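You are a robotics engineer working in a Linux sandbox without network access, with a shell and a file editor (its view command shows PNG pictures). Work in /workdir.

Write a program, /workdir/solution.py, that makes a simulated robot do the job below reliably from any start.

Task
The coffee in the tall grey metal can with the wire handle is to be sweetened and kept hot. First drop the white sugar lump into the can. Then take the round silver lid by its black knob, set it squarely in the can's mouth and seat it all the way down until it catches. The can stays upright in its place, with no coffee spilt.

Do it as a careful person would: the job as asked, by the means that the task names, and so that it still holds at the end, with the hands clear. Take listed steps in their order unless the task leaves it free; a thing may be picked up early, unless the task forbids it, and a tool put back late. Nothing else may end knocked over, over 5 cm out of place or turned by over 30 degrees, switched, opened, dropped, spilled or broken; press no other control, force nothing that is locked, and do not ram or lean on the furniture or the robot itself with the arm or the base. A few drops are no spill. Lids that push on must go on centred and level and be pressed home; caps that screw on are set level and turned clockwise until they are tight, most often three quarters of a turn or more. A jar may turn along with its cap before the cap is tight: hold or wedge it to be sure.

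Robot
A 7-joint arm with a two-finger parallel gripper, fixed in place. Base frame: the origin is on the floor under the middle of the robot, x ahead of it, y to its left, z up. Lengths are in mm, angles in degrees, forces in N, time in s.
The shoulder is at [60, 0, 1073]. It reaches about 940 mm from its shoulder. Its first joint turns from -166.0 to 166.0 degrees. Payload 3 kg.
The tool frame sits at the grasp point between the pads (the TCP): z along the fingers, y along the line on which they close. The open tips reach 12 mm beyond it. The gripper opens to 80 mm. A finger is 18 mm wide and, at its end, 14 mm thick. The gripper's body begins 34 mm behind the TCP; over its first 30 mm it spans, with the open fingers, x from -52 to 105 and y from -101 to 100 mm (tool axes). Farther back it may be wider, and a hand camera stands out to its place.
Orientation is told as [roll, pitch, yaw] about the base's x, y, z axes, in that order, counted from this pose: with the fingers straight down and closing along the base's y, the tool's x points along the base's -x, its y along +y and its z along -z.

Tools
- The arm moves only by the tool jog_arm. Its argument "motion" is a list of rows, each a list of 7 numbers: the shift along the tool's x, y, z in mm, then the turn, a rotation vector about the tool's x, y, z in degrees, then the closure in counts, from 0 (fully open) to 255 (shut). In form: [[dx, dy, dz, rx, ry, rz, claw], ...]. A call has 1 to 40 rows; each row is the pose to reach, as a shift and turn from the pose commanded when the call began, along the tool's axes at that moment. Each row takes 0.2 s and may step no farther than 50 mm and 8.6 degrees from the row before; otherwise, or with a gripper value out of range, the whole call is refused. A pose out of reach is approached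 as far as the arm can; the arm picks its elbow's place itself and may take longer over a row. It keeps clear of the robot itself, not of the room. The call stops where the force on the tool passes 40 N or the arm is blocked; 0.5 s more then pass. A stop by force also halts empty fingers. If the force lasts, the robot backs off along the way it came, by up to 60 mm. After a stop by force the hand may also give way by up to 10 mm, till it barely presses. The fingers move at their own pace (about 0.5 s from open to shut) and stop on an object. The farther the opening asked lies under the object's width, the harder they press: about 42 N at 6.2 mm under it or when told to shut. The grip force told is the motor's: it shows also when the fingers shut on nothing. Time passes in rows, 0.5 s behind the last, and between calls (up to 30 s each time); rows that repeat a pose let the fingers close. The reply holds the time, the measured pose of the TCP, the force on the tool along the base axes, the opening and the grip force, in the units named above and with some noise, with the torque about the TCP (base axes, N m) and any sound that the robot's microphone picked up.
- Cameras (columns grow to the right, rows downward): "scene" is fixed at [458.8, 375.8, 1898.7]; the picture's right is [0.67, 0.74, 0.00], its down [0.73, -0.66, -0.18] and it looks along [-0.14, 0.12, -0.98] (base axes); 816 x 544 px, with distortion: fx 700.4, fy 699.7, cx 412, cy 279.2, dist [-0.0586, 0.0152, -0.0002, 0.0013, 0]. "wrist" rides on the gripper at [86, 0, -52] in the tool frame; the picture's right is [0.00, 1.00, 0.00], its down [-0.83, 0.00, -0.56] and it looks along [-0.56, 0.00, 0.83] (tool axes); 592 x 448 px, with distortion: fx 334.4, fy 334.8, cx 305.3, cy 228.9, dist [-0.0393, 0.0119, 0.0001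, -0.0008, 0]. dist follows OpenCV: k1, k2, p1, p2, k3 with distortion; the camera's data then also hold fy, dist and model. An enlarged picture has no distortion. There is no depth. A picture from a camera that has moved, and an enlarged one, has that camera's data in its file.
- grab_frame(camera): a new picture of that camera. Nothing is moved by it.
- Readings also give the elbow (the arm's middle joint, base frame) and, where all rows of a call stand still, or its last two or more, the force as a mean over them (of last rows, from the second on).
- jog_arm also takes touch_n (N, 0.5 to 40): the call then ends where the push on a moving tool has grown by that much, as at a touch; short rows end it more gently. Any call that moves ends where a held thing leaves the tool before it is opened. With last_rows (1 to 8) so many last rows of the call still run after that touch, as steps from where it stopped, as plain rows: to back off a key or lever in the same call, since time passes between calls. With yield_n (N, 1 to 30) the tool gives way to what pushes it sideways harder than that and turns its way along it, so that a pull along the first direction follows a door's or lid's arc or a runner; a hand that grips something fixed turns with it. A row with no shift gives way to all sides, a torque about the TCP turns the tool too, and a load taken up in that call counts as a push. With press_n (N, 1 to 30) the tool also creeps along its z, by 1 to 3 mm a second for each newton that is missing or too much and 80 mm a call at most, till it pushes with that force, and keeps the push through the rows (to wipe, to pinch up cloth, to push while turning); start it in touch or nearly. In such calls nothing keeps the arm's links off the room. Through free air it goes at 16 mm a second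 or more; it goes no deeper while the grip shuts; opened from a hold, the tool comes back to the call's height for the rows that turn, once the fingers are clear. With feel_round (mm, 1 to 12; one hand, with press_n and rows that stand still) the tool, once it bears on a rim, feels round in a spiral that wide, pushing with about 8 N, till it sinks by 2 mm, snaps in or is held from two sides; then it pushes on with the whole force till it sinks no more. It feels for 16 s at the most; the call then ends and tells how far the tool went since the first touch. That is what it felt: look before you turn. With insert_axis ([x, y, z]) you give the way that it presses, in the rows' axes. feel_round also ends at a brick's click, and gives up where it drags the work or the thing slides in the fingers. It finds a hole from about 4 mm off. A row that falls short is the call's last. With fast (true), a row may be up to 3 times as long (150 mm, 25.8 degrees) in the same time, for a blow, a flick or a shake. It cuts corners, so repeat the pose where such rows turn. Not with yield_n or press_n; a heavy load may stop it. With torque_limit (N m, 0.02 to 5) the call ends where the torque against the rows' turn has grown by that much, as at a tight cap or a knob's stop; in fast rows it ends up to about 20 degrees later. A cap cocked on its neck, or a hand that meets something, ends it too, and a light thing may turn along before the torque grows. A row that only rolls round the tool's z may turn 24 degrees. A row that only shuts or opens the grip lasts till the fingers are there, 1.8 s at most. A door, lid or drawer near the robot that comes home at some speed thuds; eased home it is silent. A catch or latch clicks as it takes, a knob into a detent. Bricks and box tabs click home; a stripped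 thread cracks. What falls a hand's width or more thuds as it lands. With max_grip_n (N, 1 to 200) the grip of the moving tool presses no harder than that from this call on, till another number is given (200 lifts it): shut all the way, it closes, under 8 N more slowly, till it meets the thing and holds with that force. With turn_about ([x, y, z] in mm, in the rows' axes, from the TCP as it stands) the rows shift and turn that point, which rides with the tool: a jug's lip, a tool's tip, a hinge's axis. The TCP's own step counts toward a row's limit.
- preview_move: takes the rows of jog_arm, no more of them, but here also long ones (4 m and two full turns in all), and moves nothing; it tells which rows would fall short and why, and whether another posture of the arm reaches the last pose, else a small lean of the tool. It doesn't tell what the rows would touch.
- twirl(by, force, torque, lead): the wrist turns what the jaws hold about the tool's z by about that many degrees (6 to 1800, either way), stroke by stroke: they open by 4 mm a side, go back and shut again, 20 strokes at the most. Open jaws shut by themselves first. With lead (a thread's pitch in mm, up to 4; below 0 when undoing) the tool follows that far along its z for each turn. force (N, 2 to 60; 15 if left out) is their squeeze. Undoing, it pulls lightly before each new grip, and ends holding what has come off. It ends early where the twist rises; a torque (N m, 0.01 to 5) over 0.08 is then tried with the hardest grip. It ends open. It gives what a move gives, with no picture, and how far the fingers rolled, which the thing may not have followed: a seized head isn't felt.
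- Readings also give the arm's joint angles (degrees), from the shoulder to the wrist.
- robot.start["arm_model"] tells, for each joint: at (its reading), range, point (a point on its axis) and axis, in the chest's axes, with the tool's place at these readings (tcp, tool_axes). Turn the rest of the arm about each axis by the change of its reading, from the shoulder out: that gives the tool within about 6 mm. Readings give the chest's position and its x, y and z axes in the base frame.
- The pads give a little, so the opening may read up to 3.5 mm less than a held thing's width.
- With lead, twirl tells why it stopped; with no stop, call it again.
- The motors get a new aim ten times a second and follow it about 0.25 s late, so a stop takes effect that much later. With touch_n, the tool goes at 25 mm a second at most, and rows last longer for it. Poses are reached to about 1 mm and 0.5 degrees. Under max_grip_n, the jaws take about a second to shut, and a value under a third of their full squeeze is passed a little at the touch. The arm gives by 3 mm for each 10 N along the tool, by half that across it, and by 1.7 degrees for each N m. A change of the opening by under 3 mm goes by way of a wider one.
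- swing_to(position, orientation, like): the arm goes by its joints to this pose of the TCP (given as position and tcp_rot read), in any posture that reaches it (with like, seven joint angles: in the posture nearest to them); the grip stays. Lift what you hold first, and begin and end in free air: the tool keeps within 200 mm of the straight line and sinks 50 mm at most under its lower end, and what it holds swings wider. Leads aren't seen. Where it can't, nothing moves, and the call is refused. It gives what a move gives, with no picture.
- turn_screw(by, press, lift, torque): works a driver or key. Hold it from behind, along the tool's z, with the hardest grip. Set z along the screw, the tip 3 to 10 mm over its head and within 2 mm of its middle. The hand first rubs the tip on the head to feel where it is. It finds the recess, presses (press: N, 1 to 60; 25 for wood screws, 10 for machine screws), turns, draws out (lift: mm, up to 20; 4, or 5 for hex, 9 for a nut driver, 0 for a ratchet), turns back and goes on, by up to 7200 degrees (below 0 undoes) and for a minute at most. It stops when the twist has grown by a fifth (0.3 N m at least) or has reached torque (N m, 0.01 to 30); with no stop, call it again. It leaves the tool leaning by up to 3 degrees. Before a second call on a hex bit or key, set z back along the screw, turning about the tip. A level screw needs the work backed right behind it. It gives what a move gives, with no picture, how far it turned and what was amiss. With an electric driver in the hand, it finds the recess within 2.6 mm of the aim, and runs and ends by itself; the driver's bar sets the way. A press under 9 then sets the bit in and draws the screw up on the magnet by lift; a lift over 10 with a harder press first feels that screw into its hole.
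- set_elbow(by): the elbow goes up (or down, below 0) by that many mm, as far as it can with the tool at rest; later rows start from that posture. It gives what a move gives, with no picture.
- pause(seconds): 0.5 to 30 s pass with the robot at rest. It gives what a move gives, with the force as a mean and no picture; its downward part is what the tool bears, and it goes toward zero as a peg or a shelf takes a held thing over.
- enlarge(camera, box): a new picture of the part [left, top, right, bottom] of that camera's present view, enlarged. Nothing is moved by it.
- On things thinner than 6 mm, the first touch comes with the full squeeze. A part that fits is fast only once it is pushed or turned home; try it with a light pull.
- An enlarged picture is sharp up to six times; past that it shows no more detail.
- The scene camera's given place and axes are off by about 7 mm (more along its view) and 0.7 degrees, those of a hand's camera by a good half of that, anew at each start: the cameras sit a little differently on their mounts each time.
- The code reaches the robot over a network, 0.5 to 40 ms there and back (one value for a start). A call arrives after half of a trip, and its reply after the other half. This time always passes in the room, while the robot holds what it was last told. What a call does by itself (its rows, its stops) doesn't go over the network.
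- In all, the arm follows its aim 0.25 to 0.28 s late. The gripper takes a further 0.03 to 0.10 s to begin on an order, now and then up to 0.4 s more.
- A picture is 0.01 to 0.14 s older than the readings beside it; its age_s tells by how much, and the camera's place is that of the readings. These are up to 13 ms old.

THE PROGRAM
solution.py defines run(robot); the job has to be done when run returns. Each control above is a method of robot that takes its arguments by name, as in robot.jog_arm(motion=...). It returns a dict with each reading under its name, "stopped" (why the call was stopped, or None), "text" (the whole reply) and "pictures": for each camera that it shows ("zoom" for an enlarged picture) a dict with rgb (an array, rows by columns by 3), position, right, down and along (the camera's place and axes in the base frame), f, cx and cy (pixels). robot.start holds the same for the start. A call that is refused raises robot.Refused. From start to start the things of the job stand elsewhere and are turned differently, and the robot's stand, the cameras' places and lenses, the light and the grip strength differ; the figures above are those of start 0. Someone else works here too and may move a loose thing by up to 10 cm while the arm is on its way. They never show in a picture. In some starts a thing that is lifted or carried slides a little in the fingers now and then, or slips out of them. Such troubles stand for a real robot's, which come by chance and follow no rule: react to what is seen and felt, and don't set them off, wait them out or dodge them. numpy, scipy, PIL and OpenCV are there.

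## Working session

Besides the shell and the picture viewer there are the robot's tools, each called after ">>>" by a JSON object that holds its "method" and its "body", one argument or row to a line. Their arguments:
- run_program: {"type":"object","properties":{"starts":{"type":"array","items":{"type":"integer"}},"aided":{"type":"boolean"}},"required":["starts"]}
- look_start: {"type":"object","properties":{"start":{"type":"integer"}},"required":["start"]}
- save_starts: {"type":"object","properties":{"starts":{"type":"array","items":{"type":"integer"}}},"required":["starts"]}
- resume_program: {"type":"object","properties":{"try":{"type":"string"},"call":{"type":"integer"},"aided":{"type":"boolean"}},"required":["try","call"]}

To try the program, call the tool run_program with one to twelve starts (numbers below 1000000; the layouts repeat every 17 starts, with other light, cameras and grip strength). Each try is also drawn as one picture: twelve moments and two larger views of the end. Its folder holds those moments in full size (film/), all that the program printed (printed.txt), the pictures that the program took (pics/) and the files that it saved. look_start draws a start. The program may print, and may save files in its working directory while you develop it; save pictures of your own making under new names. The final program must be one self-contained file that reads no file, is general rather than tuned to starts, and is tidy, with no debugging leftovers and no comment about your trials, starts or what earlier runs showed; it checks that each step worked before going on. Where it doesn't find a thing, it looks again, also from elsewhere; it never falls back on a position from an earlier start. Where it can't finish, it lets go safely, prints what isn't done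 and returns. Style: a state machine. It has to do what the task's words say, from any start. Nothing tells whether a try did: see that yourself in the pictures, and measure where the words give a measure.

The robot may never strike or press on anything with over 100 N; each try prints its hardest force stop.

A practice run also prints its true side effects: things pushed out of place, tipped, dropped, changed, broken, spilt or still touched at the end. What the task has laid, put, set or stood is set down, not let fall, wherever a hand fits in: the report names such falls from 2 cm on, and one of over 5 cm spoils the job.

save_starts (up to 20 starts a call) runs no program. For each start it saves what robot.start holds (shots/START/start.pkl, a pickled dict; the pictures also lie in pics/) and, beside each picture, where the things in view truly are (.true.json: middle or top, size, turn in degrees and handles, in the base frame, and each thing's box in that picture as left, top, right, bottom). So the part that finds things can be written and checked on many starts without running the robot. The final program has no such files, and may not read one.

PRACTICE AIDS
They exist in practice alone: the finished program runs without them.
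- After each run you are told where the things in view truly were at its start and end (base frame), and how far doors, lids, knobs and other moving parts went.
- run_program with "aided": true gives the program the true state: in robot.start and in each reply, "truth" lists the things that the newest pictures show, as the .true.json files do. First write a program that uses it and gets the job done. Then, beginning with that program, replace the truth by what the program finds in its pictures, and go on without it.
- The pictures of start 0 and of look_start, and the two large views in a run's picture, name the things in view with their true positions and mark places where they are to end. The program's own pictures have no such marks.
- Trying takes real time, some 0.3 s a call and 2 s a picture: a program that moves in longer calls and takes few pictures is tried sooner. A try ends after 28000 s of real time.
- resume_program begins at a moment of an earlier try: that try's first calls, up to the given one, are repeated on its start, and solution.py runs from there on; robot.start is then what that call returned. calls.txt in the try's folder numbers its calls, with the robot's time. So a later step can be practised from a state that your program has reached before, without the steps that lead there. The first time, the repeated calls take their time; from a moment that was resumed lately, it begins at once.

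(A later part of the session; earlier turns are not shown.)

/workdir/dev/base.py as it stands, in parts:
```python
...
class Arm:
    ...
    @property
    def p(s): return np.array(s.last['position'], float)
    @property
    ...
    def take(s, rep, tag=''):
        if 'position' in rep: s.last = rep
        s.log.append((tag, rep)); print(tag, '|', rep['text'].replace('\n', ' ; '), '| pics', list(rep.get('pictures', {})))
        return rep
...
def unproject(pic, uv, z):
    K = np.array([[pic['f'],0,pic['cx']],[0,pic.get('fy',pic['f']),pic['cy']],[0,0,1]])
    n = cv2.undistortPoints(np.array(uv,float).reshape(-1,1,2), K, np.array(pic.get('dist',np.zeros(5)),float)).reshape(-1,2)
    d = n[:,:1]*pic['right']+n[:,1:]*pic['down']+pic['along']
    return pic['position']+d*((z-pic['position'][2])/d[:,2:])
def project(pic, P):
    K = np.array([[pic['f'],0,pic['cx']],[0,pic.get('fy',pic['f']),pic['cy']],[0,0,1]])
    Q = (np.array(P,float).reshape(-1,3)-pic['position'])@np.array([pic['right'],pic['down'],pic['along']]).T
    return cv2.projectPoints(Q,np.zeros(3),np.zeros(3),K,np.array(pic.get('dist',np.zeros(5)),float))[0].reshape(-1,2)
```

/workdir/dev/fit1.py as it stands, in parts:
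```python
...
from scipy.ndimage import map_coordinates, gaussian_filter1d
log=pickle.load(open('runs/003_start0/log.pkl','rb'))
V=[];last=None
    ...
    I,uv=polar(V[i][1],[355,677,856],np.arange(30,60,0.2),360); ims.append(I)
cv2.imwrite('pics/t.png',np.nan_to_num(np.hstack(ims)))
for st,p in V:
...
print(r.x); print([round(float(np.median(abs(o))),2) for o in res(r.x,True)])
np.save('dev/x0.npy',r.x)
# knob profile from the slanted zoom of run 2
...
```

```bash
cd /workdir && cat > dev/geo.py <<'EOF'
import sys; sys.path.insert(0,'dev')
from base import *
x=np.load('dev/x0.npy')
def cor(pic):
    A=np.array([pic['right'],pic['down'],pic['along']]).T
    B=A@Rot.from_rotvec(x[3:6],degrees=True).as_matrix()
    return dict(pic,position=pic['position']+A@x[:3]+[0,0,2.6],right=B[:,0],down=B[:,1],along=B[:,2])
def pics(run): return [cor(r['pictures']['wrist']) for t,r in pickle.load(open(f'runs/{run}/log.pkl','rb')) if 'wrist' in r.get('pictures',{})]
A=pics('003_start0');B=pics('004_start0')
Rk=Rot.from_euler('z',45,degrees=True).as_matrix()
def plan(p,z):
    X,Y=np.meshgrid(np.arange(-150,150,.7),np.arange(0,200,.7))
    P=np.stack([X,Y,np.full_like(X,z)],-1)@Rk.T+[523,512,0]
    uv=project(p,P.reshape(-1,3)).reshape(*X.shape,2).astype(np.float32)
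    return cv2.remap(p['rgb'],uv[...,0],uv[...,1],cv2.INTER_LINEAR).mean(2)
ims=[]
for z in (868,885,895,903,908,912):
    a,b=plan(A[0],z),plan(B[3],z)
    c=plan(A[5],z)
    im=np.dstack([c,b,a]).clip(0,170)*1.5
    im=im.astype(np.uint8).copy(); cv2.putText(im,str(z),(5,280),0,.7,(255,255,255))
    for y in (80,100,120): cv2.line(im,(0,int(y/.7)),(20,int(y/.7)),(255,255,255))
    ims.append(im)
cv2.imwrite('pics/t.png',np.vstack([np.hstack(ims[:3]),np.hstack(ims[3:])]))
# hood back corner on the wall, flask
def tri(obs):
    M=np.zeros((3,3));b=np.zeros(3)
    for p,uv in obs:
        d=unproject(p,[uv],p['position'][2]-100)[0]-p['position'];d/=np.linalg.norm(d);Q=np.eye(3)-np.outer(d,d);M+=Q;b+=Q@p['position']
    return Rk.T@(np.linalg.solve(M,b)-[523,512,0])
s=pickle.load(open('shots/0/start.pkl','rb'))['pictures']['scene']
print('flask foot',Rk.T@(unproject(s,[(716,168)],860)[0]-[523,512,0]), 'spout', tri([(s,(705,65)),(A[11],(530,160))]))
p=A[11]
for uv in [(268,366),(280,378)]:
    d=unproject(p,[uv],p['position'][2]+100)[0]-p['position']; d=Rk.T@d; o=Rk.T@(p['position']-[523,512,0]); print(o+d*(440-o[0])/d[0])
EOF
python3 dev/geo.py
```

```text
flask foot [315.83211526 344.83503125 860.        ] spout [ 204.0896072   375.89643628 1103.57916411]
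[ 440.          -86.32181346 1496.2504201 ]
[ 440.          -59.58487868 1521.71922931]
```

View /workdir/pics/t.png

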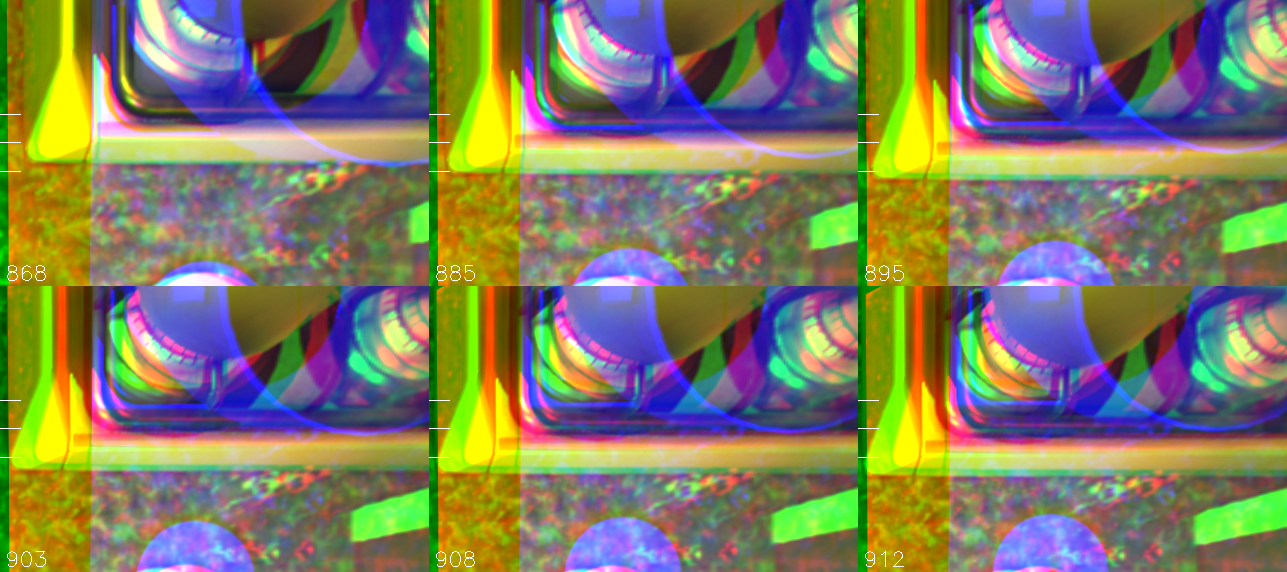

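```bash
cd /workdir && cat > dev/p1_head.py <<'EOF'
"""Drop the sugar lump into the coffee can, then press the lid onto the can.

The scene camera tells roughly where things are. The wrist camera, whose
mount is calibrated on the can's rim, measures each thing right before it is
used. Lengths are in mm, angles in degrees, forces in N; base frame.
"""
import itertools
import math

import cv2
import numpy as np
from scipy import ndimage
from scipy.optimize import least_squares
from scipy.spatial.transform import Rotation

# The things. A lid's place is the middle of the circle of its upper edge,
# the can's is the middle of its rim, the lump's is its own middle.
LID_R = 47.5
LID_EDGE = 6.0          # upper edge above the underside
KNOB_R = 11.0
KNOB_RISE = 20.0        # the knob's widest ring above the upper edge
RIM_R = 43.5
CAN_R = 62.0
CAN_HEIGHT = 170.0
LUMP_SIZES = ((18.0, 18.0, 14.0), (18.0, 14.0, 18.0))   # flat, or on its side

# The heights within which a worktop is searched.
WORKTOP_RANGE = (730.0, 970.0)

UP = np.array([0.0, 0.0, 1.0])
FINGERS_DOWN = np.diag([-1.0, 1.0, -1.0])


# ------------------------------------------------------------------ geometry

def turn(rotvec):
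    return Rotation.from_rotvec(rotvec, degrees=True).as_matrix()


def heading(angle):
    return np.array([math.cos(math.radians(angle)), math.sin(math.radians(angle)), 0.0])


def circle(radius, count=48):
    angles = np.arange(count) * 2 * np.pi / count
    return radius * np.c_[np.cos(angles), np.sin(angles), np.zeros(count)]


def at_height(point, z):
    return np.array([point[0], point[1], z], float)


def apart(a, b):
    """The horizontal distance between two points."""
    return math.hypot(a[0] - b[0], a[1] - b[1])


def tool_axes(yaw, pitch=0.0):
    """Fingers down; the wrist camera looks towards yaw, and pitch raises its gaze."""
    return turn(yaw * UP) @ turn([0.0, -pitch, 0.0]) @ FINGERS_DOWN


def angle_between(a, b):
    return math.degrees(Rotation.from_matrix(a.T @ b).magnitude())


# ------------------------------------------------------------------ pictures

class View:
    """A picture with its camera; mount is a correction (shift, turn) in camera axes."""

    def __init__(self, picture, mount=np.zeros(6)):
        self.picture = picture
        self.rgb = np.asarray(picture["rgb"], np.float32)
        self.grey = self.rgb.mean(2)
        self.focal = np.array([picture["f"], picture.get("fy", picture["f"])])
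        self.middle = np.array([picture["cx"], picture["cy"]])
        self.dist = np.array(picture.get("dist", np.zeros(5)), float)
        self.given_position = np.array(picture["position"], float)
        axes = np.array([picture["right"], picture["down"], picture["along"]], float).T
        self.given_axes = Rotation.from_matrix(axes).as_matrix()
        self.remount(mount)

    def remount(self, mount):
        self.position = self.given_position + self.given_axes @ mount[:3]
        self.axes = self.given_axes @ turn(mount[3:])

    def project(self, points):
        """Pixels of points; those far outside the view get a place off the picture."""
        local = (np.asarray(points, float) - self.position) @ self.axes
        depth = np.maximum(local[..., 2], 1e-3)
        x = np.clip(local[..., 0] / depth, -2, 2)
        y = np.clip(local[..., 1] / depth, -2, 2)
        k1, k2, p1, p2, k3 = self.dist
        r2 = x * x + y * y
        gain = 1 + r2 * (k1 + r2 * (k2 + r2 * k3))
        u = x * gain + 2 * p1 * x * y + p2 * (r2 + 2 * x * x)
        v = y * gain + 2 * p2 * x * y + p1 * (r2 + 2 * y * y)
        return np.stack([u, v], -1) * self.focal + self.middle

    def pixels(self, uv):
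        """Grey values at pixels, NaN outside the picture."""
        return ndimage.map_coordinates(self.grey, [uv[..., 1], uv[..., 0]], order=1, cval=np.nan)

    def shade(self, points):
        return self.pixels(self.project(points))

    def along_ray(self, point, z):
        """The point at height z that is seen in the same place as the given one."""
        ray = point - self.position
        return self.position + ray * (z - self.position[2]) / ray[2]

    def pixel_size(self, point):
        return np.linalg.norm(point - self.position) / self.focal[0]


class Plan:
    """A view redrawn to scale as if seen from above, true for the height of centre."""

    def __init__(self, view, centre, half, step):
        offsets = np.arange(-half, half + step / 2, step)
        x, y = np.meshgrid(centre[0] + offsets, centre[1] + offsets)
        self.step = step
        self.points = np.stack([x, y, np.full_like(x, centre[2])], -1)
        uv = view.project(self.points).astype(np.float32)
        rows, columns = view.grey.shape
        self.seen = (uv >= 0).all(-1) & (uv <= [columns - 1, rows - 1]).all(-1)
        self.rgb = cv2.remap(view.rgb, uv, None, cv2.INTER_LINEAR, borderMode=cv2.BORDER_REPLICATE)
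        self.grey = self.rgb.mean(2)

    def blur(self, image, sigma):
        return cv2.GaussianBlur(image, (0, 0), sigma / self.step)

    def disc(self, radius):
        size = 2 * round(radius / self.step) + 1
        return cv2.getStructuringElement(cv2.MORPH_ELLIPSE, (size, size))

    def ring_mean(self, image, inner, outer):
        reach = math.ceil(outer / self.step)
        distance = np.hypot(*np.mgrid[-reach:reach + 1, -reach:reach + 1]) * self.step
        kernel = ((distance >= inner) & (distance <= outer)).astype(np.float32)
        return cv2.filter2D(image, -1, kernel / kernel.sum())

    def peaks(self, response, spacing, count):
        """The places of the highest local maxima of a response."""
        top = (response == cv2.dilate(response, self.disc(spacing))) & self.seen & (response > 0)
        return self.points[top][np.argsort(-response[top])[:count]]


def contrast(bright, dark):
    """Between -1 and 1, whatever the exposure; 0 where nothing is seen."""
    return np.nan_to_num((bright - dark) / (bright + dark + 20.0))


def climb(score, start, step, dimensions=2):
    """Moves a point over a shrinking grid to the best score nearby: (score, point)."""
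    best = (score(start), start)
    for size in (step, step / 2, step / 4):
        for _ in range(3):
            moves = size * np.r_[np.eye(3)[:dimensions], -np.eye(3)[:dimensions]]
            trial = max(((score(best[1] + m), best[1] + m) for m in moves), key=lambda t: t[0])
            if trial[0] <= best[0]:
                break
            best = trial
    return best


def ranked(found, least, spacing):
    """The points of (score, point) pairs, best first, without weak ones and doubles."""
    points = []
    for score, point in sorted(found, key=lambda t: -t[0]):
        if score >= least and all(apart(point, other) > spacing for other in points):
            points.append(point)
    return points


# ------------------------------------------------------- finding things roughly

RING = circle(1.0)


def lid_score(view, centre):
    """A smooth bright disc with a sharp edge and a dark knob over its middle."""
    margin = max(2.5, 1.8 * view.pixel_size(centre))
    radii = np.array([30.0, 37.0, LID_R - margin, LID_R + margin])
    inner, middle, edge, outside = view.shade(centre + radii[:, None, None] * RING)
    knob = view.shade(centre + (KNOB_RISE + 2) * UP + 0.55 * KNOB_R * RING[::6])
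    if np.isnan(outside).mean() > 0.4 or np.isnan(knob).any():
        return 0.0
    sharp = np.clip(abs(contrast(edge, outside)) / 0.25, 0, 1).mean()
    rough = abs(contrast(inner, middle)) + abs(contrast(middle, edge))
    dark = contrast(np.nanmedian(middle), np.percentile(knob, 75))
    return sharp * (1 - np.clip(rough / 0.3, 0, 1).mean()) * np.clip(dark / 0.35, 0, 1)


def find_lid(view, around, half, heights):
    """Places where the lid may be, best first."""
    plan = Plan(view, at_height(around, np.mean(heights) + KNOB_RISE), half, 2.0)
    knobs = contrast(plan.ring_mean(plan.grey, 15, 30), plan.ring_mean(plan.grey, 0, 7))
    found = []
    for knob in plan.peaks(knobs, 12, 40):
        places = [view.along_ray(knob, z + KNOB_RISE + 2) - (KNOB_RISE + 2) * UP for z in heights]
        found.append(max(((lid_score(view, p), p) for p in places), key=lambda t: t[0]))
    found.sort(key=lambda t: -t[0])
    return [climb(lambda p: lid_score(view, p), point, 3.0) for _, point in found[:5]]


def rim_score(view, centre):
    """A thin bright ring."""
    pixel = view.pixel_size(centre)
    radii = RIM_R + np.array([-1.0, 0.0, 1.0]) * max(3.0, 2.6 * pixel)
    inside, rim, outside = view.shade(centre + radii[:, None, None] * RING)
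    ridge = 0.7 * contrast(rim, inside) + 0.3 * contrast(rim, outside)
    ridge = np.minimum(ridge, 2 * np.minimum(contrast(rim, inside), contrast(rim, outside)))
    return np.clip(ridge / 0.2, -0.3, 1).mean()


def coffee_score(view, centre):
    """How much of the mouth shows something nearly black."""
    inside = view.shade(centre + np.array([6.0, 14.0, 22.0, 30.0])[:, None, None] * RING)
    black = 0.16 * np.percentile(view.grey[::4, ::4], 80)
    return np.mean(np.nan_to_num(inside, nan=255.0) < black)


def find_can(view, around, half, heights):
    """Places where the can's rim may be, best first."""
    found = []
    level = np.mean(heights)
    plan = Plan(view, at_height(around, level), half, 1.25)
    lines = contrast(plan.grey, cv2.morphologyEx(plan.grey, cv2.MORPH_OPEN, plan.disc(4)))
    lines = np.minimum(lines, 0.2).astype(np.float32) * plan.seen
    for z in heights:
        radius = RIM_R * (view.position[2] - level) / (view.position[2] - z)
        rings = (plan.ring_mean(lines, radius - 1.3, radius + 1.3)
                 - plan.ring_mean(lines, radius - 16, radius - 4))
        for point in plan.peaks(rings, 10, 4):
            score, point = climb(lambda p: rim_score(view, p), view.along_ray(point, z), 1.0)
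            found.append((score * (0.6 + min(0.4, coffee_score(view, point))), point))
    return found


def lump_score(view, centre):
    """A small, evenly white patch with darker things all round it."""
    inside = view.shade(centre + np.array([2.0, 5.5])[:, None, None] * RING[::4])
    slant = apart(centre, view.position) / (view.position[2] - centre[2])
    outside = view.shade(centre + (np.array([16.0, 21.0]) + 6 * slant)[:, None, None] * RING)
    if np.isnan(inside).any() or np.isnan(outside).mean() > 0.4:
        return 0.0
    u, v = np.round(view.project(centre)).astype(int)
    colour = view.rgb[v, u]
    white = np.clip(2.0 - (colour.max() - colour.min()) / (0.22 * colour.max() + 1), 0, 1)
    return white * contrast(np.percentile(inside, 15), np.nanpercentile(outside, 80))


def find_lump(view, around, half):
    """Places at the height of around where the lump may be, best first."""
    plan = Plan(view, around, half, 1.5)
    white = plan.blur(plan.rgb.min(2), 1.0)
    core = plan.blur(cv2.erode(white, plan.disc(4.5)), 1.5)
    blobs = (core - plan.ring_mean(white, 18, 26)).astype(np.float32)
    return [climb(lambda p: lump_score(view, p), point, 2.0) for point in plan.peaks(blobs, 12, 20)]
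EOF
cat > dev/t_coarse.py <<'EOF'
import pickle,json,time,sys
exec(open('dev/p1_head.py').read())
np.set_printoptions(suppress=True,precision=0,linewidth=170)
def top(found,n,sp):
    out=[]
    for s,p in sorted(found,key=lambda t:-t[0]):
        if all(apart(p,o[1])>sp for o in out): out.append((s,p))
    return out[:n]
for i in sorted(range(57),key=lambda i:(i%17,i)):
    s=pickle.load(open(f'shots/{i}/start.pkl','rb')); T={t['name']:t for t in json.load(open(f'shots/{i}/pics/000_scene.true.json'))['things']}
    v=View(s['pictures']['scene']); t0=time.time()
    c=np.array([350,350,0.])
    L=top(find_lid(v,c,650,np.arange(730,980,15.)),2,30); zt=L[0][1][2]-6
    C=top(find_can(v,c,650,zt+np.arange(160,320,15.)),2,40)
    U=top(find_lump(v,at_height(c,zt+7),650),2,20)
    can=np.array(T['milk can']['centre'])+[0,0,85]; Rk=turn((T['milk can']['yaw']+180)*UP)
    print(i,'lid %.2f/%.2f'%(L[0][0],L[1][0]),Rk.T@(L[0][1]-at_height(can,0)),'can %.2f/%.2f'%(C[0][0],C[1][0]),C[0][1]-can,'lump %.2f/%.2f'%(U[0][0],U[1][0]),U[0][1]-T['sugar lump']['centre'],'%.1fs'%(time.time()-t0))
EOF
python3 dev/t_coarse.py
```

```text
0 lid 0.53/0.29 [  7. 261. 790.] can 1.00/0.28 [-2.  2. -3.] lump 0.48/0.48 [-22.  19. -66.] 1.7s
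17 lid 0.86/0.31 [  8. 264. 805.] can 1.00/0.28 [-8.  6. -3.] lump 0.43/0.26 [-21.  20. -51.] 1.6s
34 lid 0.84/0.32 [  4. 254. 805.] can 0.99/0.24 [-5. -2. -3.] lump 0.46/0.42 [-17.   9. -51.] 1.6s
51 lid 0.92/0.30 [  4. 264. 805.] can 0.99/0.28 [-6.  3. -3.] lump 0.47/0.34 [-22.  14. -51.] 1.6s
1 lid 0.78/0.30 [ 13. 250. 805.] can 1.00/0.27 [ 4.  1. 12.] lump 0.52/0.49 [ -0.  12. -51.] 1.6s
18 lid 0.91/0.26 [ 19. 251. 820.] can 1.00/0.26 [ 9.  4. 12.] lump 0.51/0.46 [  6.  18. -36.] 1.6s
35 lid 0.88/0.24 [ -2. 271. 790.] can 1.00/0.27 [-10.  -1.  -3.] lump 0.54/0.49 [-26.  14. -66.] 1.6s
52 lid 0.92/0.31 [ -4. 243. 820.] can 1.00/0.29 [-1. -5. -3.] lump 0.61/0.44 [ -6.  -2. -36.] 1.6s
2 lid 0.95/0.29 [  3. 237. 805.] can 0.99/0.28 [  5.  -2. -18.] lump 0.43/0.41 [422.  68. -51.] 1.6s
19 lid 0.48/0.20 [-10. 263. 775.] can 0.90/0.13 [-5.  2. -3.] lump 0.43/0.28 [-36.   6. -81.] 1.6s
36 lid 0.93/0.29 [ 15. 260. 805.] can 1.00/0.26 [ -3.  15. -18.] lump 0.44/0.29 [ -8.  29. -51.] 1.6s
53 lid 0.79/0.24 [-10. 250. 775.] can 0.94/0.22 [ -1.  -0. -18.] lump 0.44/0.42 [-24.  -0. -81.] 1.6s
3 lid 0.79/0.26 [ 11. 264. 790.] can 1.00/0.29 [ -5.   3. -18.] lump 0.55/0.27 [-14.  24. -66.] 1.5s
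20 lid 0.93/0.23 [  7. 234. 805.] can 1.00/0.24 [  7.  -4. -18.] lump 0.52/0.28 [  8.   0. -51.] 1.5s
37 lid 0.50/0.28 [  3. 254. 775.] can 0.94/0.25 [ -2.   6. -18.] lump 0.51/0.29 [-14.  10. -81.] 1.6s
54 lid 0.79/0.25 [ -2. 254. 805.] can 0.98/0.30 [-4.  0. -3.] lump 0.62/0.50 [-16.   8. -51.] 1.5s
4 lid 0.95/0.28 [ 14. 227. 820.] can 0.93/0.26 [ 13.  -1. -18.] lump 0.50/0.26 [ 20.   6. -36.] 1.6s
21 lid 0.49/0.27 [ -7. 260. 775.] can 0.93/0.30 [-3.  9. -3.] lump 0.56/0.20 [-12.  20. -81.] 1.6s
38 lid 0.74/0.29 [-12. 258. 775.] can 0.94/0.16 [ -4.   2. -18.] lump 0.54/0.34 [-12.  10. -81.] 1.5s
55 lid 0.80/0.30 [  8. 238. 805.] can 0.98/0.37 [ 7. -0. 12.] lump 0.61/0.47 [ 16.   8. -51.] 1.6s
5 lid 0.96/0.29 [ -8. 233. 820.] can 1.00/0.26 [  2. -12. -18.] lump 0.42/0.37 [ -2. -14. -36.] 1.6s
22 lid 0.94/0.30 [ 13. 235. 805.] can 0.99/0.25 [11.  4. -3.] lump 0.37/0.37 [ 10.   2. -51.] 1.5s
39 lid 0.82/0.29 [ 27. 229. 805.] can 0.87/0.21 [14.  6. 12.] lump 0.60/0.34 [ 24.   2. -51.] 1.6s
56 lid 0.90/0.26 [  7. 237. 805.] can 0.99/0.26 [ 7. -3. -3.] lump 0.46/0.45 [406.   1. -51.] 1.6s
6 lid 0.76/0.26 [ -9. 261. 805.] can 0.89/0.34 [-13.   7.  12.] lump 0.56/0.37 [-22.  20. -51.] 1.6s
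23 lid 0.57/0.31 [ -1. 263. 790.] can 0.96/0.17 [-3.  3. 12.] lump 0.56/0.39 [-16.  28. -66.] 1.6s
40 lid 0.93/0.24 [ -8. 234. 820.] can 0.98/0.39 [ -1. -10. -18.] lump 0.50/0.22 [ -1.  -2. -36.] 1.6s
7 lid 0.61/0.25 [ 10. 238. 790.] can 0.95/0.17 [13.  8. 12.] lump 0.51/0.43 [ -2.   7. -66.] 1.5s
24 lid 0.51/0.31 [ -3. 257. 775.] can 0.97/0.25 [ -5.   2. -18.] lump 0.41/0.40 [-30.   8. -81.] 1.6s
41 lid 0.97/0.30 [  6. 261. 805.] can 0.86/0.25 [-13.  16. -18.] lump 0.43/0.38 [-16.  16. -51.] 1.6s
8 lid 0.47/0.24 [  8. 266. 775.] can 0.93/0.16 [-0. 17. -3.] lump 0.57/0.53 [ 343. -251.  -81.] 1.6s
25 lid 0.85/0.27 [ 17. 252. 805.] can 0.99/0.29 [ 2. -5. 12.] lump 0.52/0.40 [  4.  30. -51.] 1.6s
42 lid 0.93/0.29 [  2. 248. 805.] can 0.83/0.25 [ 3. 13. -3.] lump 0.55/0.51 [ -8.  15. -51.] 1.7s
9 lid 0.77/0.24 [ 16. 256. 790.] can 0.92/0.11 [ 18.   6. -18.] lump 0.48/0.34 [  8.  16. -66.] 1.7s
26 lid 0.97/0.32 [ -2. 240. 805.] can 1.00/0.23 [ -8.  -3. -18.] lump 0.40/0.36 [ -2.   0. -51.] 1.7s
43 lid 0.94/0.29 [ 16. 245. 805.] can 1.00/0.30 [ 9.  1. -3.] lump 0.48/0.30 [ 10.   3. -51.] 1.8s
10 lid 0.56/0.26 [-13. 241. 790.] can 0.90/0.33 [-3. -3. 12.] lump 0.47/0.38 [ -2.  -8. -66.] 1.7s
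27 lid 0.95/0.28 [  8. 239. 805.] can 1.00/0.26 [  5.   1. -18.] lump 0.51/0.39 [  9.   8. -51.] 1.7s
44 lid 0.93/0.25 [-15. 229. 775.] can 0.83/0.20 [ -1. -14. -33.] lump 0.44/0.42 [  0. -14. -81.] 1.7s
11 lid 0.89/0.27 [  2. 226. 790.] can 0.97/0.22 [ 16. -12. -18.] lump 0.43/0.37 [  8. -14. -66.] 1.7s
28 lid 0.88/0.30 [-13. 253. 790.] can 0.88/0.30 [-9. -8. -3.] lump 0.44/0.43 [353. -43. -66.] 1.8s
45 lid 0.93/0.27 [ -1. 250. 805.] can 0.97/0.27 [ -2.   1. -18.] lump 0.44/0.38 [-11.   6. -51.] 1.8s
12 lid 0.84/0.23 [ -3. 258. 805.] can 0.96/0.22 [-10.  11.  -3.] lump 0.50/0.35 [-24.  18. -51.] 2.0s
29 lid 0.91/0.37 [  8. 238. 820.] can 0.81/0.23 [ 3.  2. 12.] lump 0.48/0.30 [  2.  12. -36.] 2.1s
46 lid 0.82/0.25 [ -2. 249. 790.] can 0.91/0.28 [ -1.   1. -18.] lump 0.42/0.36 [-16.  12. -66.] 2.5s
13 lid 0.95/0.34 [ -3. 251. 820.] can 0.98/0.32 [-9.  5. -3.] lump 0.61/0.35 [-10.  16. -36.] 2.0s
30 lid 0.89/0.30 [ -6. 243. 790.] can 0.97/0.30 [  0.  -7. -18.] lump 0.57/0.41 [-10.   8. -66.] 2.2s
47 lid 0.92/0.30 [  5. 252. 805.] can 1.00/0.27 [ -2.   3. -18.] lump 0.55/0.43 [ -8.  19. -51.] 1.8s
14 lid 0.95/0.28 [ -2. 242. 805.] can 0.99/0.27 [ -3.  -7. -18.] lump 0.46/0.42 [ 640. -575.  -51.] 1.7s
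31 lid 0.64/0.28 [ -4. 248. 790.] can 1.00/0.28 [-3. -5. -3.] lump 0.55/0.34 [-16.   3. -66.] 1.7s
48 lid 0.95/0.29 [ -5. 238. 790.] can 0.98/0.30 [ -0.  -7. -18.] lump 0.47/0.36 [ -6.  -3. -66.] 1.8s
15 lid 0.96/0.28 [ -6. 246. 805.] can 0.99/0.28 [-7. -5. -3.] lump 0.40/0.35 [346. 186. -51.] 1.8s
32 lid 0.81/0.34 [  2. 235. 805.] can 0.90/0.26 [-1. -5. -3.] lump 0.46/0.46 [-434. -490.  -51.] 1.8s
49 lid 0.63/0.30 [  4. 237. 790.] can 0.99/0.29 [ 6. -0. -3.] lump 0.44/0.35 [366. 190. -66.] 1.8s
16 lid 0.93/0.30 [ -3. 244. 790.] can 0.99/0.31 [ -4.  -6. -18.] lump 0.40/0.32 [-10.  -2. -66.] 1.9s
33 lid 0.51/0.27 [ -8. 256. 775.] can 0.92/0.23 [ 0.  4. -3.] lump 0.39/0.17 [-18.   2. -81.] 1.7s
50 lid 0.95/0.30 [ 13. 234. 805.] can 0.97/0.34 [12.  4. -3.] lump 0.47/0.38 [332. 183. -51.] 1.8s
```

```bash
cd /workdir && cat > dev/p2_fit.py <<'EOF'


# ------------------------------------------------------ measuring things finely

class Fit:
    """A measured pose; support is the share of the outline that lies on a seen edge."""

    def __init__(self, centre, axes=np.eye(3), support=0.0):
        self.centre = np.array(centre, float)
        self.axes = axes
        self.support = support
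        self.mount = None
        self.shape = None

    @property
    def tilt(self):
        return math.degrees(math.acos(min(1.0, self.axes[2, 2])))

    @property
    def yaw(self):
        return math.degrees(math.atan2(self.axes[1, 0], self.axes[0, 0]))


class Round:
    """A circle's outline: a bright line (the can's rim) or a fall in brightness (the lid)."""

    def __init__(self, radius, is_line):
        self.radius = radius
        self.is_line = is_line

    def outline(self, view, fit):
        outward = circle(1.0, 96)
        return self.radius * outward, np.cross(UP, outward)


class Block:
    """The silhouette of a box."""
    is_line = False

    def __init__(self, size):
        self.size = np.array(size)
        self.corners = np.array(list(itertools.product((-0.5, 0.5), repeat=3))) * size

    def outline(self, view, fit):
        uv = view.project(fit.centre + self.corners @ fit.axes.T).astype(np.float32)
        hull = self.corners[cv2.convexHull(uv, clockwise=True, returnPoints=False).ravel()]
        points, tangents = [], []
        for a, b in zip(hull, np.roll(hull, -1, 0)):
            ends = view.project(fit.centre + np.array([a, b]) @ fit.axes.T)
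            share = np.linalg.norm(ends[1] - ends[0]) * view.pixel_size(fit.centre) / self.size[0]
            for t in np.linspace(0.18, 0.82, min(10, round(8 * share))):
                points.append(a + t * (b - a))
                tangents.append((b - a) / np.linalg.norm(b - a))
        return np.reshape(points, (-1, 3)), np.reshape(tangents, (-1, 3))


RIM = Round(RIM_R, is_line=True)
LID = Round(LID_R, is_line=False)


def trace(view, shape, fit, reach, hidden):
    """Seeks the outline within reach (mm) of its predicted place.

    Returns the points of the shape that should show, their normals and found
    places in the picture, and which of them were found.
    """
    body, tangents = shape.outline(view, fit)
    points = fit.centre + body @ fit.axes.T
    uv = view.project(points)
    along = view.project(points + 0.5 * tangents @ fit.axes.T) - uv
    normals = along[:, ::-1] * [-1, 1] / (np.linalg.norm(along, axis=1, keepdims=True) + 1e-9)
    pixel = view.pixel_size(fit.centre)
    span = round(4 * max(2.0, reach / pixel))
    side = round(4 * max(2.5, 2.4 / pixel)) if shape.is_line else 8
    offsets = np.arange(-span - side, span + side + 1) / 4
    profile = view.pixels(uv[:, None] + offsets[:, None] * normals[:, None])
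    shows = np.isfinite(profile).all(1)
    if hidden is not None:
        shows &= ~hidden(view, points)
    profile = np.nan_to_num(profile)
    level = ndimage.gaussian_filter1d(profile, 16, axis=1) + 20
    if shape.is_line:
        smooth = ndimage.gaussian_filter1d(profile, side / 4, axis=1)
        flanks = np.maximum(np.roll(smooth, side, 1), np.roll(smooth, -side, 1))
        strength = (smooth - flanks) / level
    else:
        strength = -12 * ndimage.gaussian_filter1d(profile, 3, axis=1, order=1) / level
    strength = strength[:, side:-side]
    best = strength.argmax(1)
    found = (strength.max(1) > 0.06) & (best > 0) & (best < 2 * span)
    places = uv + (best[:, None] - span) / 4 * normals
    return body[shows], normals[shows], places[shows], found[shows]


def fit_shape(views, shape, guess, spread, reaches, hidden=None, calibrate=False):
    """Fits a shape's pose to its outline in the views.

    spread: how far the guess is trusted, as three shifts and three turns.
    reaches: how far the outline is sought in each round.
    hidden: tells which points of the outline are covered in a view.
    calibrate: also fits the mount of the camera that took all the views.
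    """
    spread = np.r_[spread, [4.0] * 3, [0.5] * 3] if calibrate else np.array(spread, float)

    def posed(x):
        change = x * spread
        fit = Fit(guess.centre + change[:3], turn(change[3:6]) @ guess.axes)
        fit.shape = shape
        if calibrate:
            fit.mount = change[6:]
            for view in views:
                view.remount(fit.mount)
        return fit

    def misses(x, traces):
        fit = posed(x)
        return [((view.project(fit.centre + body @ fit.axes.T) - places) * normals).sum(1)[found]
                for view, (body, normals, places, found) in zip(views, traces)]

    def residuals(x, traces, scale):
        miss = np.concatenate(misses(x, traces))
        return np.r_[np.sign(miss) * scale * np.sqrt(np.log1p((miss / scale) ** 2)), x]

    x = np.zeros(len(spread))
    for reach in reaches:
        fit = posed(x)
        traces = [trace(view, shape, fit, reach, hidden) for view in views]
        if min(len(body) for body, *_ in traces) < 12:
            return fit
        scale = max(0.7, 0.25 * reach / views[0].pixel_size(fit.centre))
        x = least_squares(residuals, x, args=(traces, scale), max_nfev=25).x
    supports = [np.sum(abs(miss) < max(1.0, 0.5 / view.pixel_size(fit.centre))) / len(body)
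                for view, miss, (body, *_) in zip(views, misses(x, traces), traces)]
    fit = posed(x)
    fit.support = min(supports)
    return fit


def fit_lump(views, guess, height_spread):
    """The best fitting way in which the lump may lie near guess."""
    spread = [8, 8, height_spread, 0, 0, 40]
    foot = guess[2] - LUMP_SIZES[0][2] / 2
    fits = []
    for size, yaws in zip(LUMP_SIZES, ((0, 30, 60), (0, 45, 90, 135))):
        for yaw in yaws:
            start = Fit(at_height(guess, foot + size[2] / 2), turn(yaw * UP))
            fits.append(fit_shape(views, Block(size), start, spread, (7, 4, 2, 1.5)))
        if max(fit.support for fit in fits) > 0.9:
            break
    return max(fits, key=lambda fit: fit.support)
EOF
cat > dev/t_coarse.py <<'EOF'
import pickle,json,time,sys
exec(open('dev/p1_head.py').read()+open('dev/p2_fit.py').read())
np.set_printoptions(suppress=True,precision=0,linewidth=170)
def top(found,n,sp):
    out=[]
    for s,p in sorted(found,key=lambda t:-t[0]):
        if all(apart(p,o[1])>sp for o in out): out.append((s,p))
    return out[:n]
crops=[]
for i in range(0,57,2):
    s=pickle.load(open(f'shots/{i}/start.pkl','rb')); T={t['name']:t for t in json.load(open(f'shots/{i}/pics/000_scene.true.json'))['things']}
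    v=View(s['pictures']['scene']); t0=time.time()
    c=np.array([350,350,0.])
    L=top(find_lid(v,c,650,np.arange(730,980,15.)),2,30)
    f=fit_shape([v],LID,Fit(L[0][1]),[40,40,100,0,0,0],(7,4,3)); zt=f.centre[2]-6
    C=top(find_can(v,c,650,zt+np.arange(160,320,15.)),2,40)
    g=fit_shape([v],RIM,Fit(C[0][1]),[40,40,100,0,0,0],(4,3))
    U=top(find_lump(v,at_height(c,zt+7),650),3,20)
    can=np.array(T['milk can']['centre'])+[0,0,85]; Rk=turn((T['milk can']['yaw']+180)*UP)
    row=[]
    for sc,p in U:
        u,w=v.project(p); row.append(cv2.resize(cv2.getRectSubPix(v.rgb,(40,40),(float(u),float(w))),(120,120)))
    crops.append(np.vstack(row))
    print(i,'lid %.2f'%(f.support),Rk.T@(f.centre-at_height(can,0)),'can %.2f'%(g.support),g.centre-can,'lump %.2f/%.2f'%(U[0][0],U[1][0]),U[0][1]-T['sugar lump']['centre'],['%.2f'%fit_lump([v],p,0).support for _,p in U],'%.1fs'%(time.time()-t0))
cv2.imwrite('pics/t.png',np.vstack([np.hstack(crops[:14]),np.hstack(crops[14:28])])[...,::-1].astype(np.uint8))
EOF
python3 dev/t_coarse.py
```

```text
0 lid 1.00 [ -0. 240. 867.] can 0.99 [-3.  0.  3.] lump 0.49/0.48 [-4.  2. 11.] ['1.00', '0.61', '0.47'] 2.7s
2 lid 1.00 [ -1. 234. 852.] can 0.98 [ 2. -1. -7.] lump 0.42/0.34 [ 2. -2. -4.] ['1.00', '0.56', '0.69'] 2.5s
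4 lid 1.00 [  4. 226. 848.] can 0.96 [ 11.  -2. -12.] lump 0.50/0.28 [18. -2. -8.] ['1.00', '0.55', '0.55'] 2.4s
6 lid 1.00 [ -4. 253. 877.] can 0.89 [-12.   7.  14.] lump 0.56/0.38 [-16.  12.  21.] ['1.00', '0.55', '0.39'] 2.4s
8 lid 1.00 [ 18. 254. 866.] can 0.91 [ 1. 19.  6.] lump 0.52/0.48 [ 3. 30. 10.] ['1.00', '0.53', '0.61'] 2.5s
10 lid 1.00 [ -7. 235. 863.] can 0.86 [-3. -4.  7.] lump 0.47/0.41 [-2. -4.  7.] ['1.00', '0.53', '0.52'] 2.4s
12 lid 1.00 [ -0. 255. 858.] can 0.95 [-9. 10. -6.] lump 0.49/0.38 [-12.  14.   2.] ['1.00', '0.53', '0.58'] 2.4s
14 lid 1.00 [ -9. 236. 842.] can 1.00 [ -3.  -6. -19.] lump 0.43/0.28 [ -8.  -4. -14.] ['1.00', '0.74', '0.51'] 2.3s
16 lid 1.00 [ -6. 238. 846.] can 0.99 [ -5.  -6. -14.] lump 0.40/0.32 [ -8.  -5. -10.] ['1.00', '0.50', '0.59'] 2.1s
18 lid 1.00 [ 10. 233. 872.] can 1.00 [ 9.  5. 10.] lump 0.50/0.46 [10.  9. 16.] ['1.00', '0.69', '0.74'] 2.4s
20 lid 1.00 [ -3. 227. 840.] can 0.99 [  7.  -5. -16.] lump 0.51/0.25 [  8.  -8. -16.] ['0.91', '0.56', '0.66'] 2.3s
22 lid 1.00 [  9. 234. 857.] can 0.99 [10.  4. -2.] lump 0.40/0.36 [ 419. -292.    1.] ['0.53', '1.00', '0.65'] 2.3s
24 lid 1.00 [ -4. 247. 853.] can 0.97 [ -5.   3. -12.] lump 0.41/0.40 [ 496. -420.   -3.] ['0.56', '1.00', '0.48'] 2.4s
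26 lid 1.00 [ -9. 237. 849.] can 1.00 [ -9.  -2. -12.] lump 0.40/0.34 [-8. -2. -7.] ['1.00', '0.59', '0.53'] 2.2s
28 lid 1.00 [-17. 238. 852.] can 0.95 [ -9.  -8. -11.] lump 0.47/0.43 [339. -46.  -4.] ['0.54', '1.00', '0.59'] 2.2s
30 lid 1.00 [ -9. 232. 853.] can 0.98 [-1. -7. -8.] lump 0.57/0.40 [ 2. -5. -3.] ['1.00', '0.50', '0.51'] 2.5s
32 lid 1.00 [ -5. 240. 862.] can 0.93 [-3. -3.  3.] lump 0.47/0.45 [-416. -458.    6.] ['0.55', '0.50', '1.00'] 2.5s
34 lid 1.00 [ -9. 239. 867.] can 1.00 [-5. -2.  0.] lump 0.46/0.41 [-7. -4. 11.] ['0.97', '0.50', '0.60'] 2.6s
36 lid 1.00 [  6. 253. 853.] can 1.00 [ -4.  14. -12.] lump 0.45/0.31 [-4. 16. -3.] ['0.97', '0.55', '0.86'] 2.4s
38 lid 1.00 [ -1. 243. 844.] can 0.92 [ -3.   3. -14.] lump 0.53/0.46 [  0.   4. -12.] ['1.00', '0.51', '0.58'] 2.4s
40 lid 1.00 [-18. 229. 853.] can 1.00 [ -4. -13.  -8.] lump 0.50/0.22 [ -5. -13.  -3.] ['1.00', '0.53', '0.70'] 2.3s
42 lid 1.00 [  6. 247. 856.] can 0.81 [ 4. 12. -5.] lump 0.54/0.50 [-2. 10.  0.] ['1.00', '0.60', '0.58'] 2.2s
44 lid 1.00 [ -9. 227. 822.] can 0.82 [  0. -14. -32.] lump 0.45/0.43 [ 170. -156.  -34.] ['0.53', '1.00', '0.56'] 2.2s
46 lid 1.00 [  1. 241. 850.] can 0.95 [-1.  3. -7.] lump 0.41/0.38 [-0.  6. -6.] ['0.92', '0.53', '0.70'] 2.3s
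48 lid 1.00 [ -7. 234. 844.] can 0.98 [ -1.  -7. -15.] lump 0.46/0.33 [ -0.  -8. -12.] ['1.00', '0.59', '0.59'] 2.1s
50 lid 1.00 [ 13. 232. 856.] can 0.98 [12.  4. -1.] lump 0.47/0.38 [317. 178.   0.] ['0.55', '1.00', '0.59'] 2.1s
52 lid 1.00 [-13. 235. 861.] can 0.99 [-2. -5. -0.] lump 0.60/0.42 [-6. -6.  5.] ['1.00', '0.59', '0.56'] 2.1s
54 lid 1.00 [ -7. 242. 868.] can 0.99 [-5. -0.  3.] lump 0.61/0.49 [-8.  2. 12.] ['1.00', '0.55', '0.62'] 2.3s
56 lid 1.00 [  1. 230. 862.] can 0.99 [ 6. -3. -2.] lump 0.45/0.43 [8. 0. 6.] ['1.00', '0.49', '0.45'] 2.2s
```

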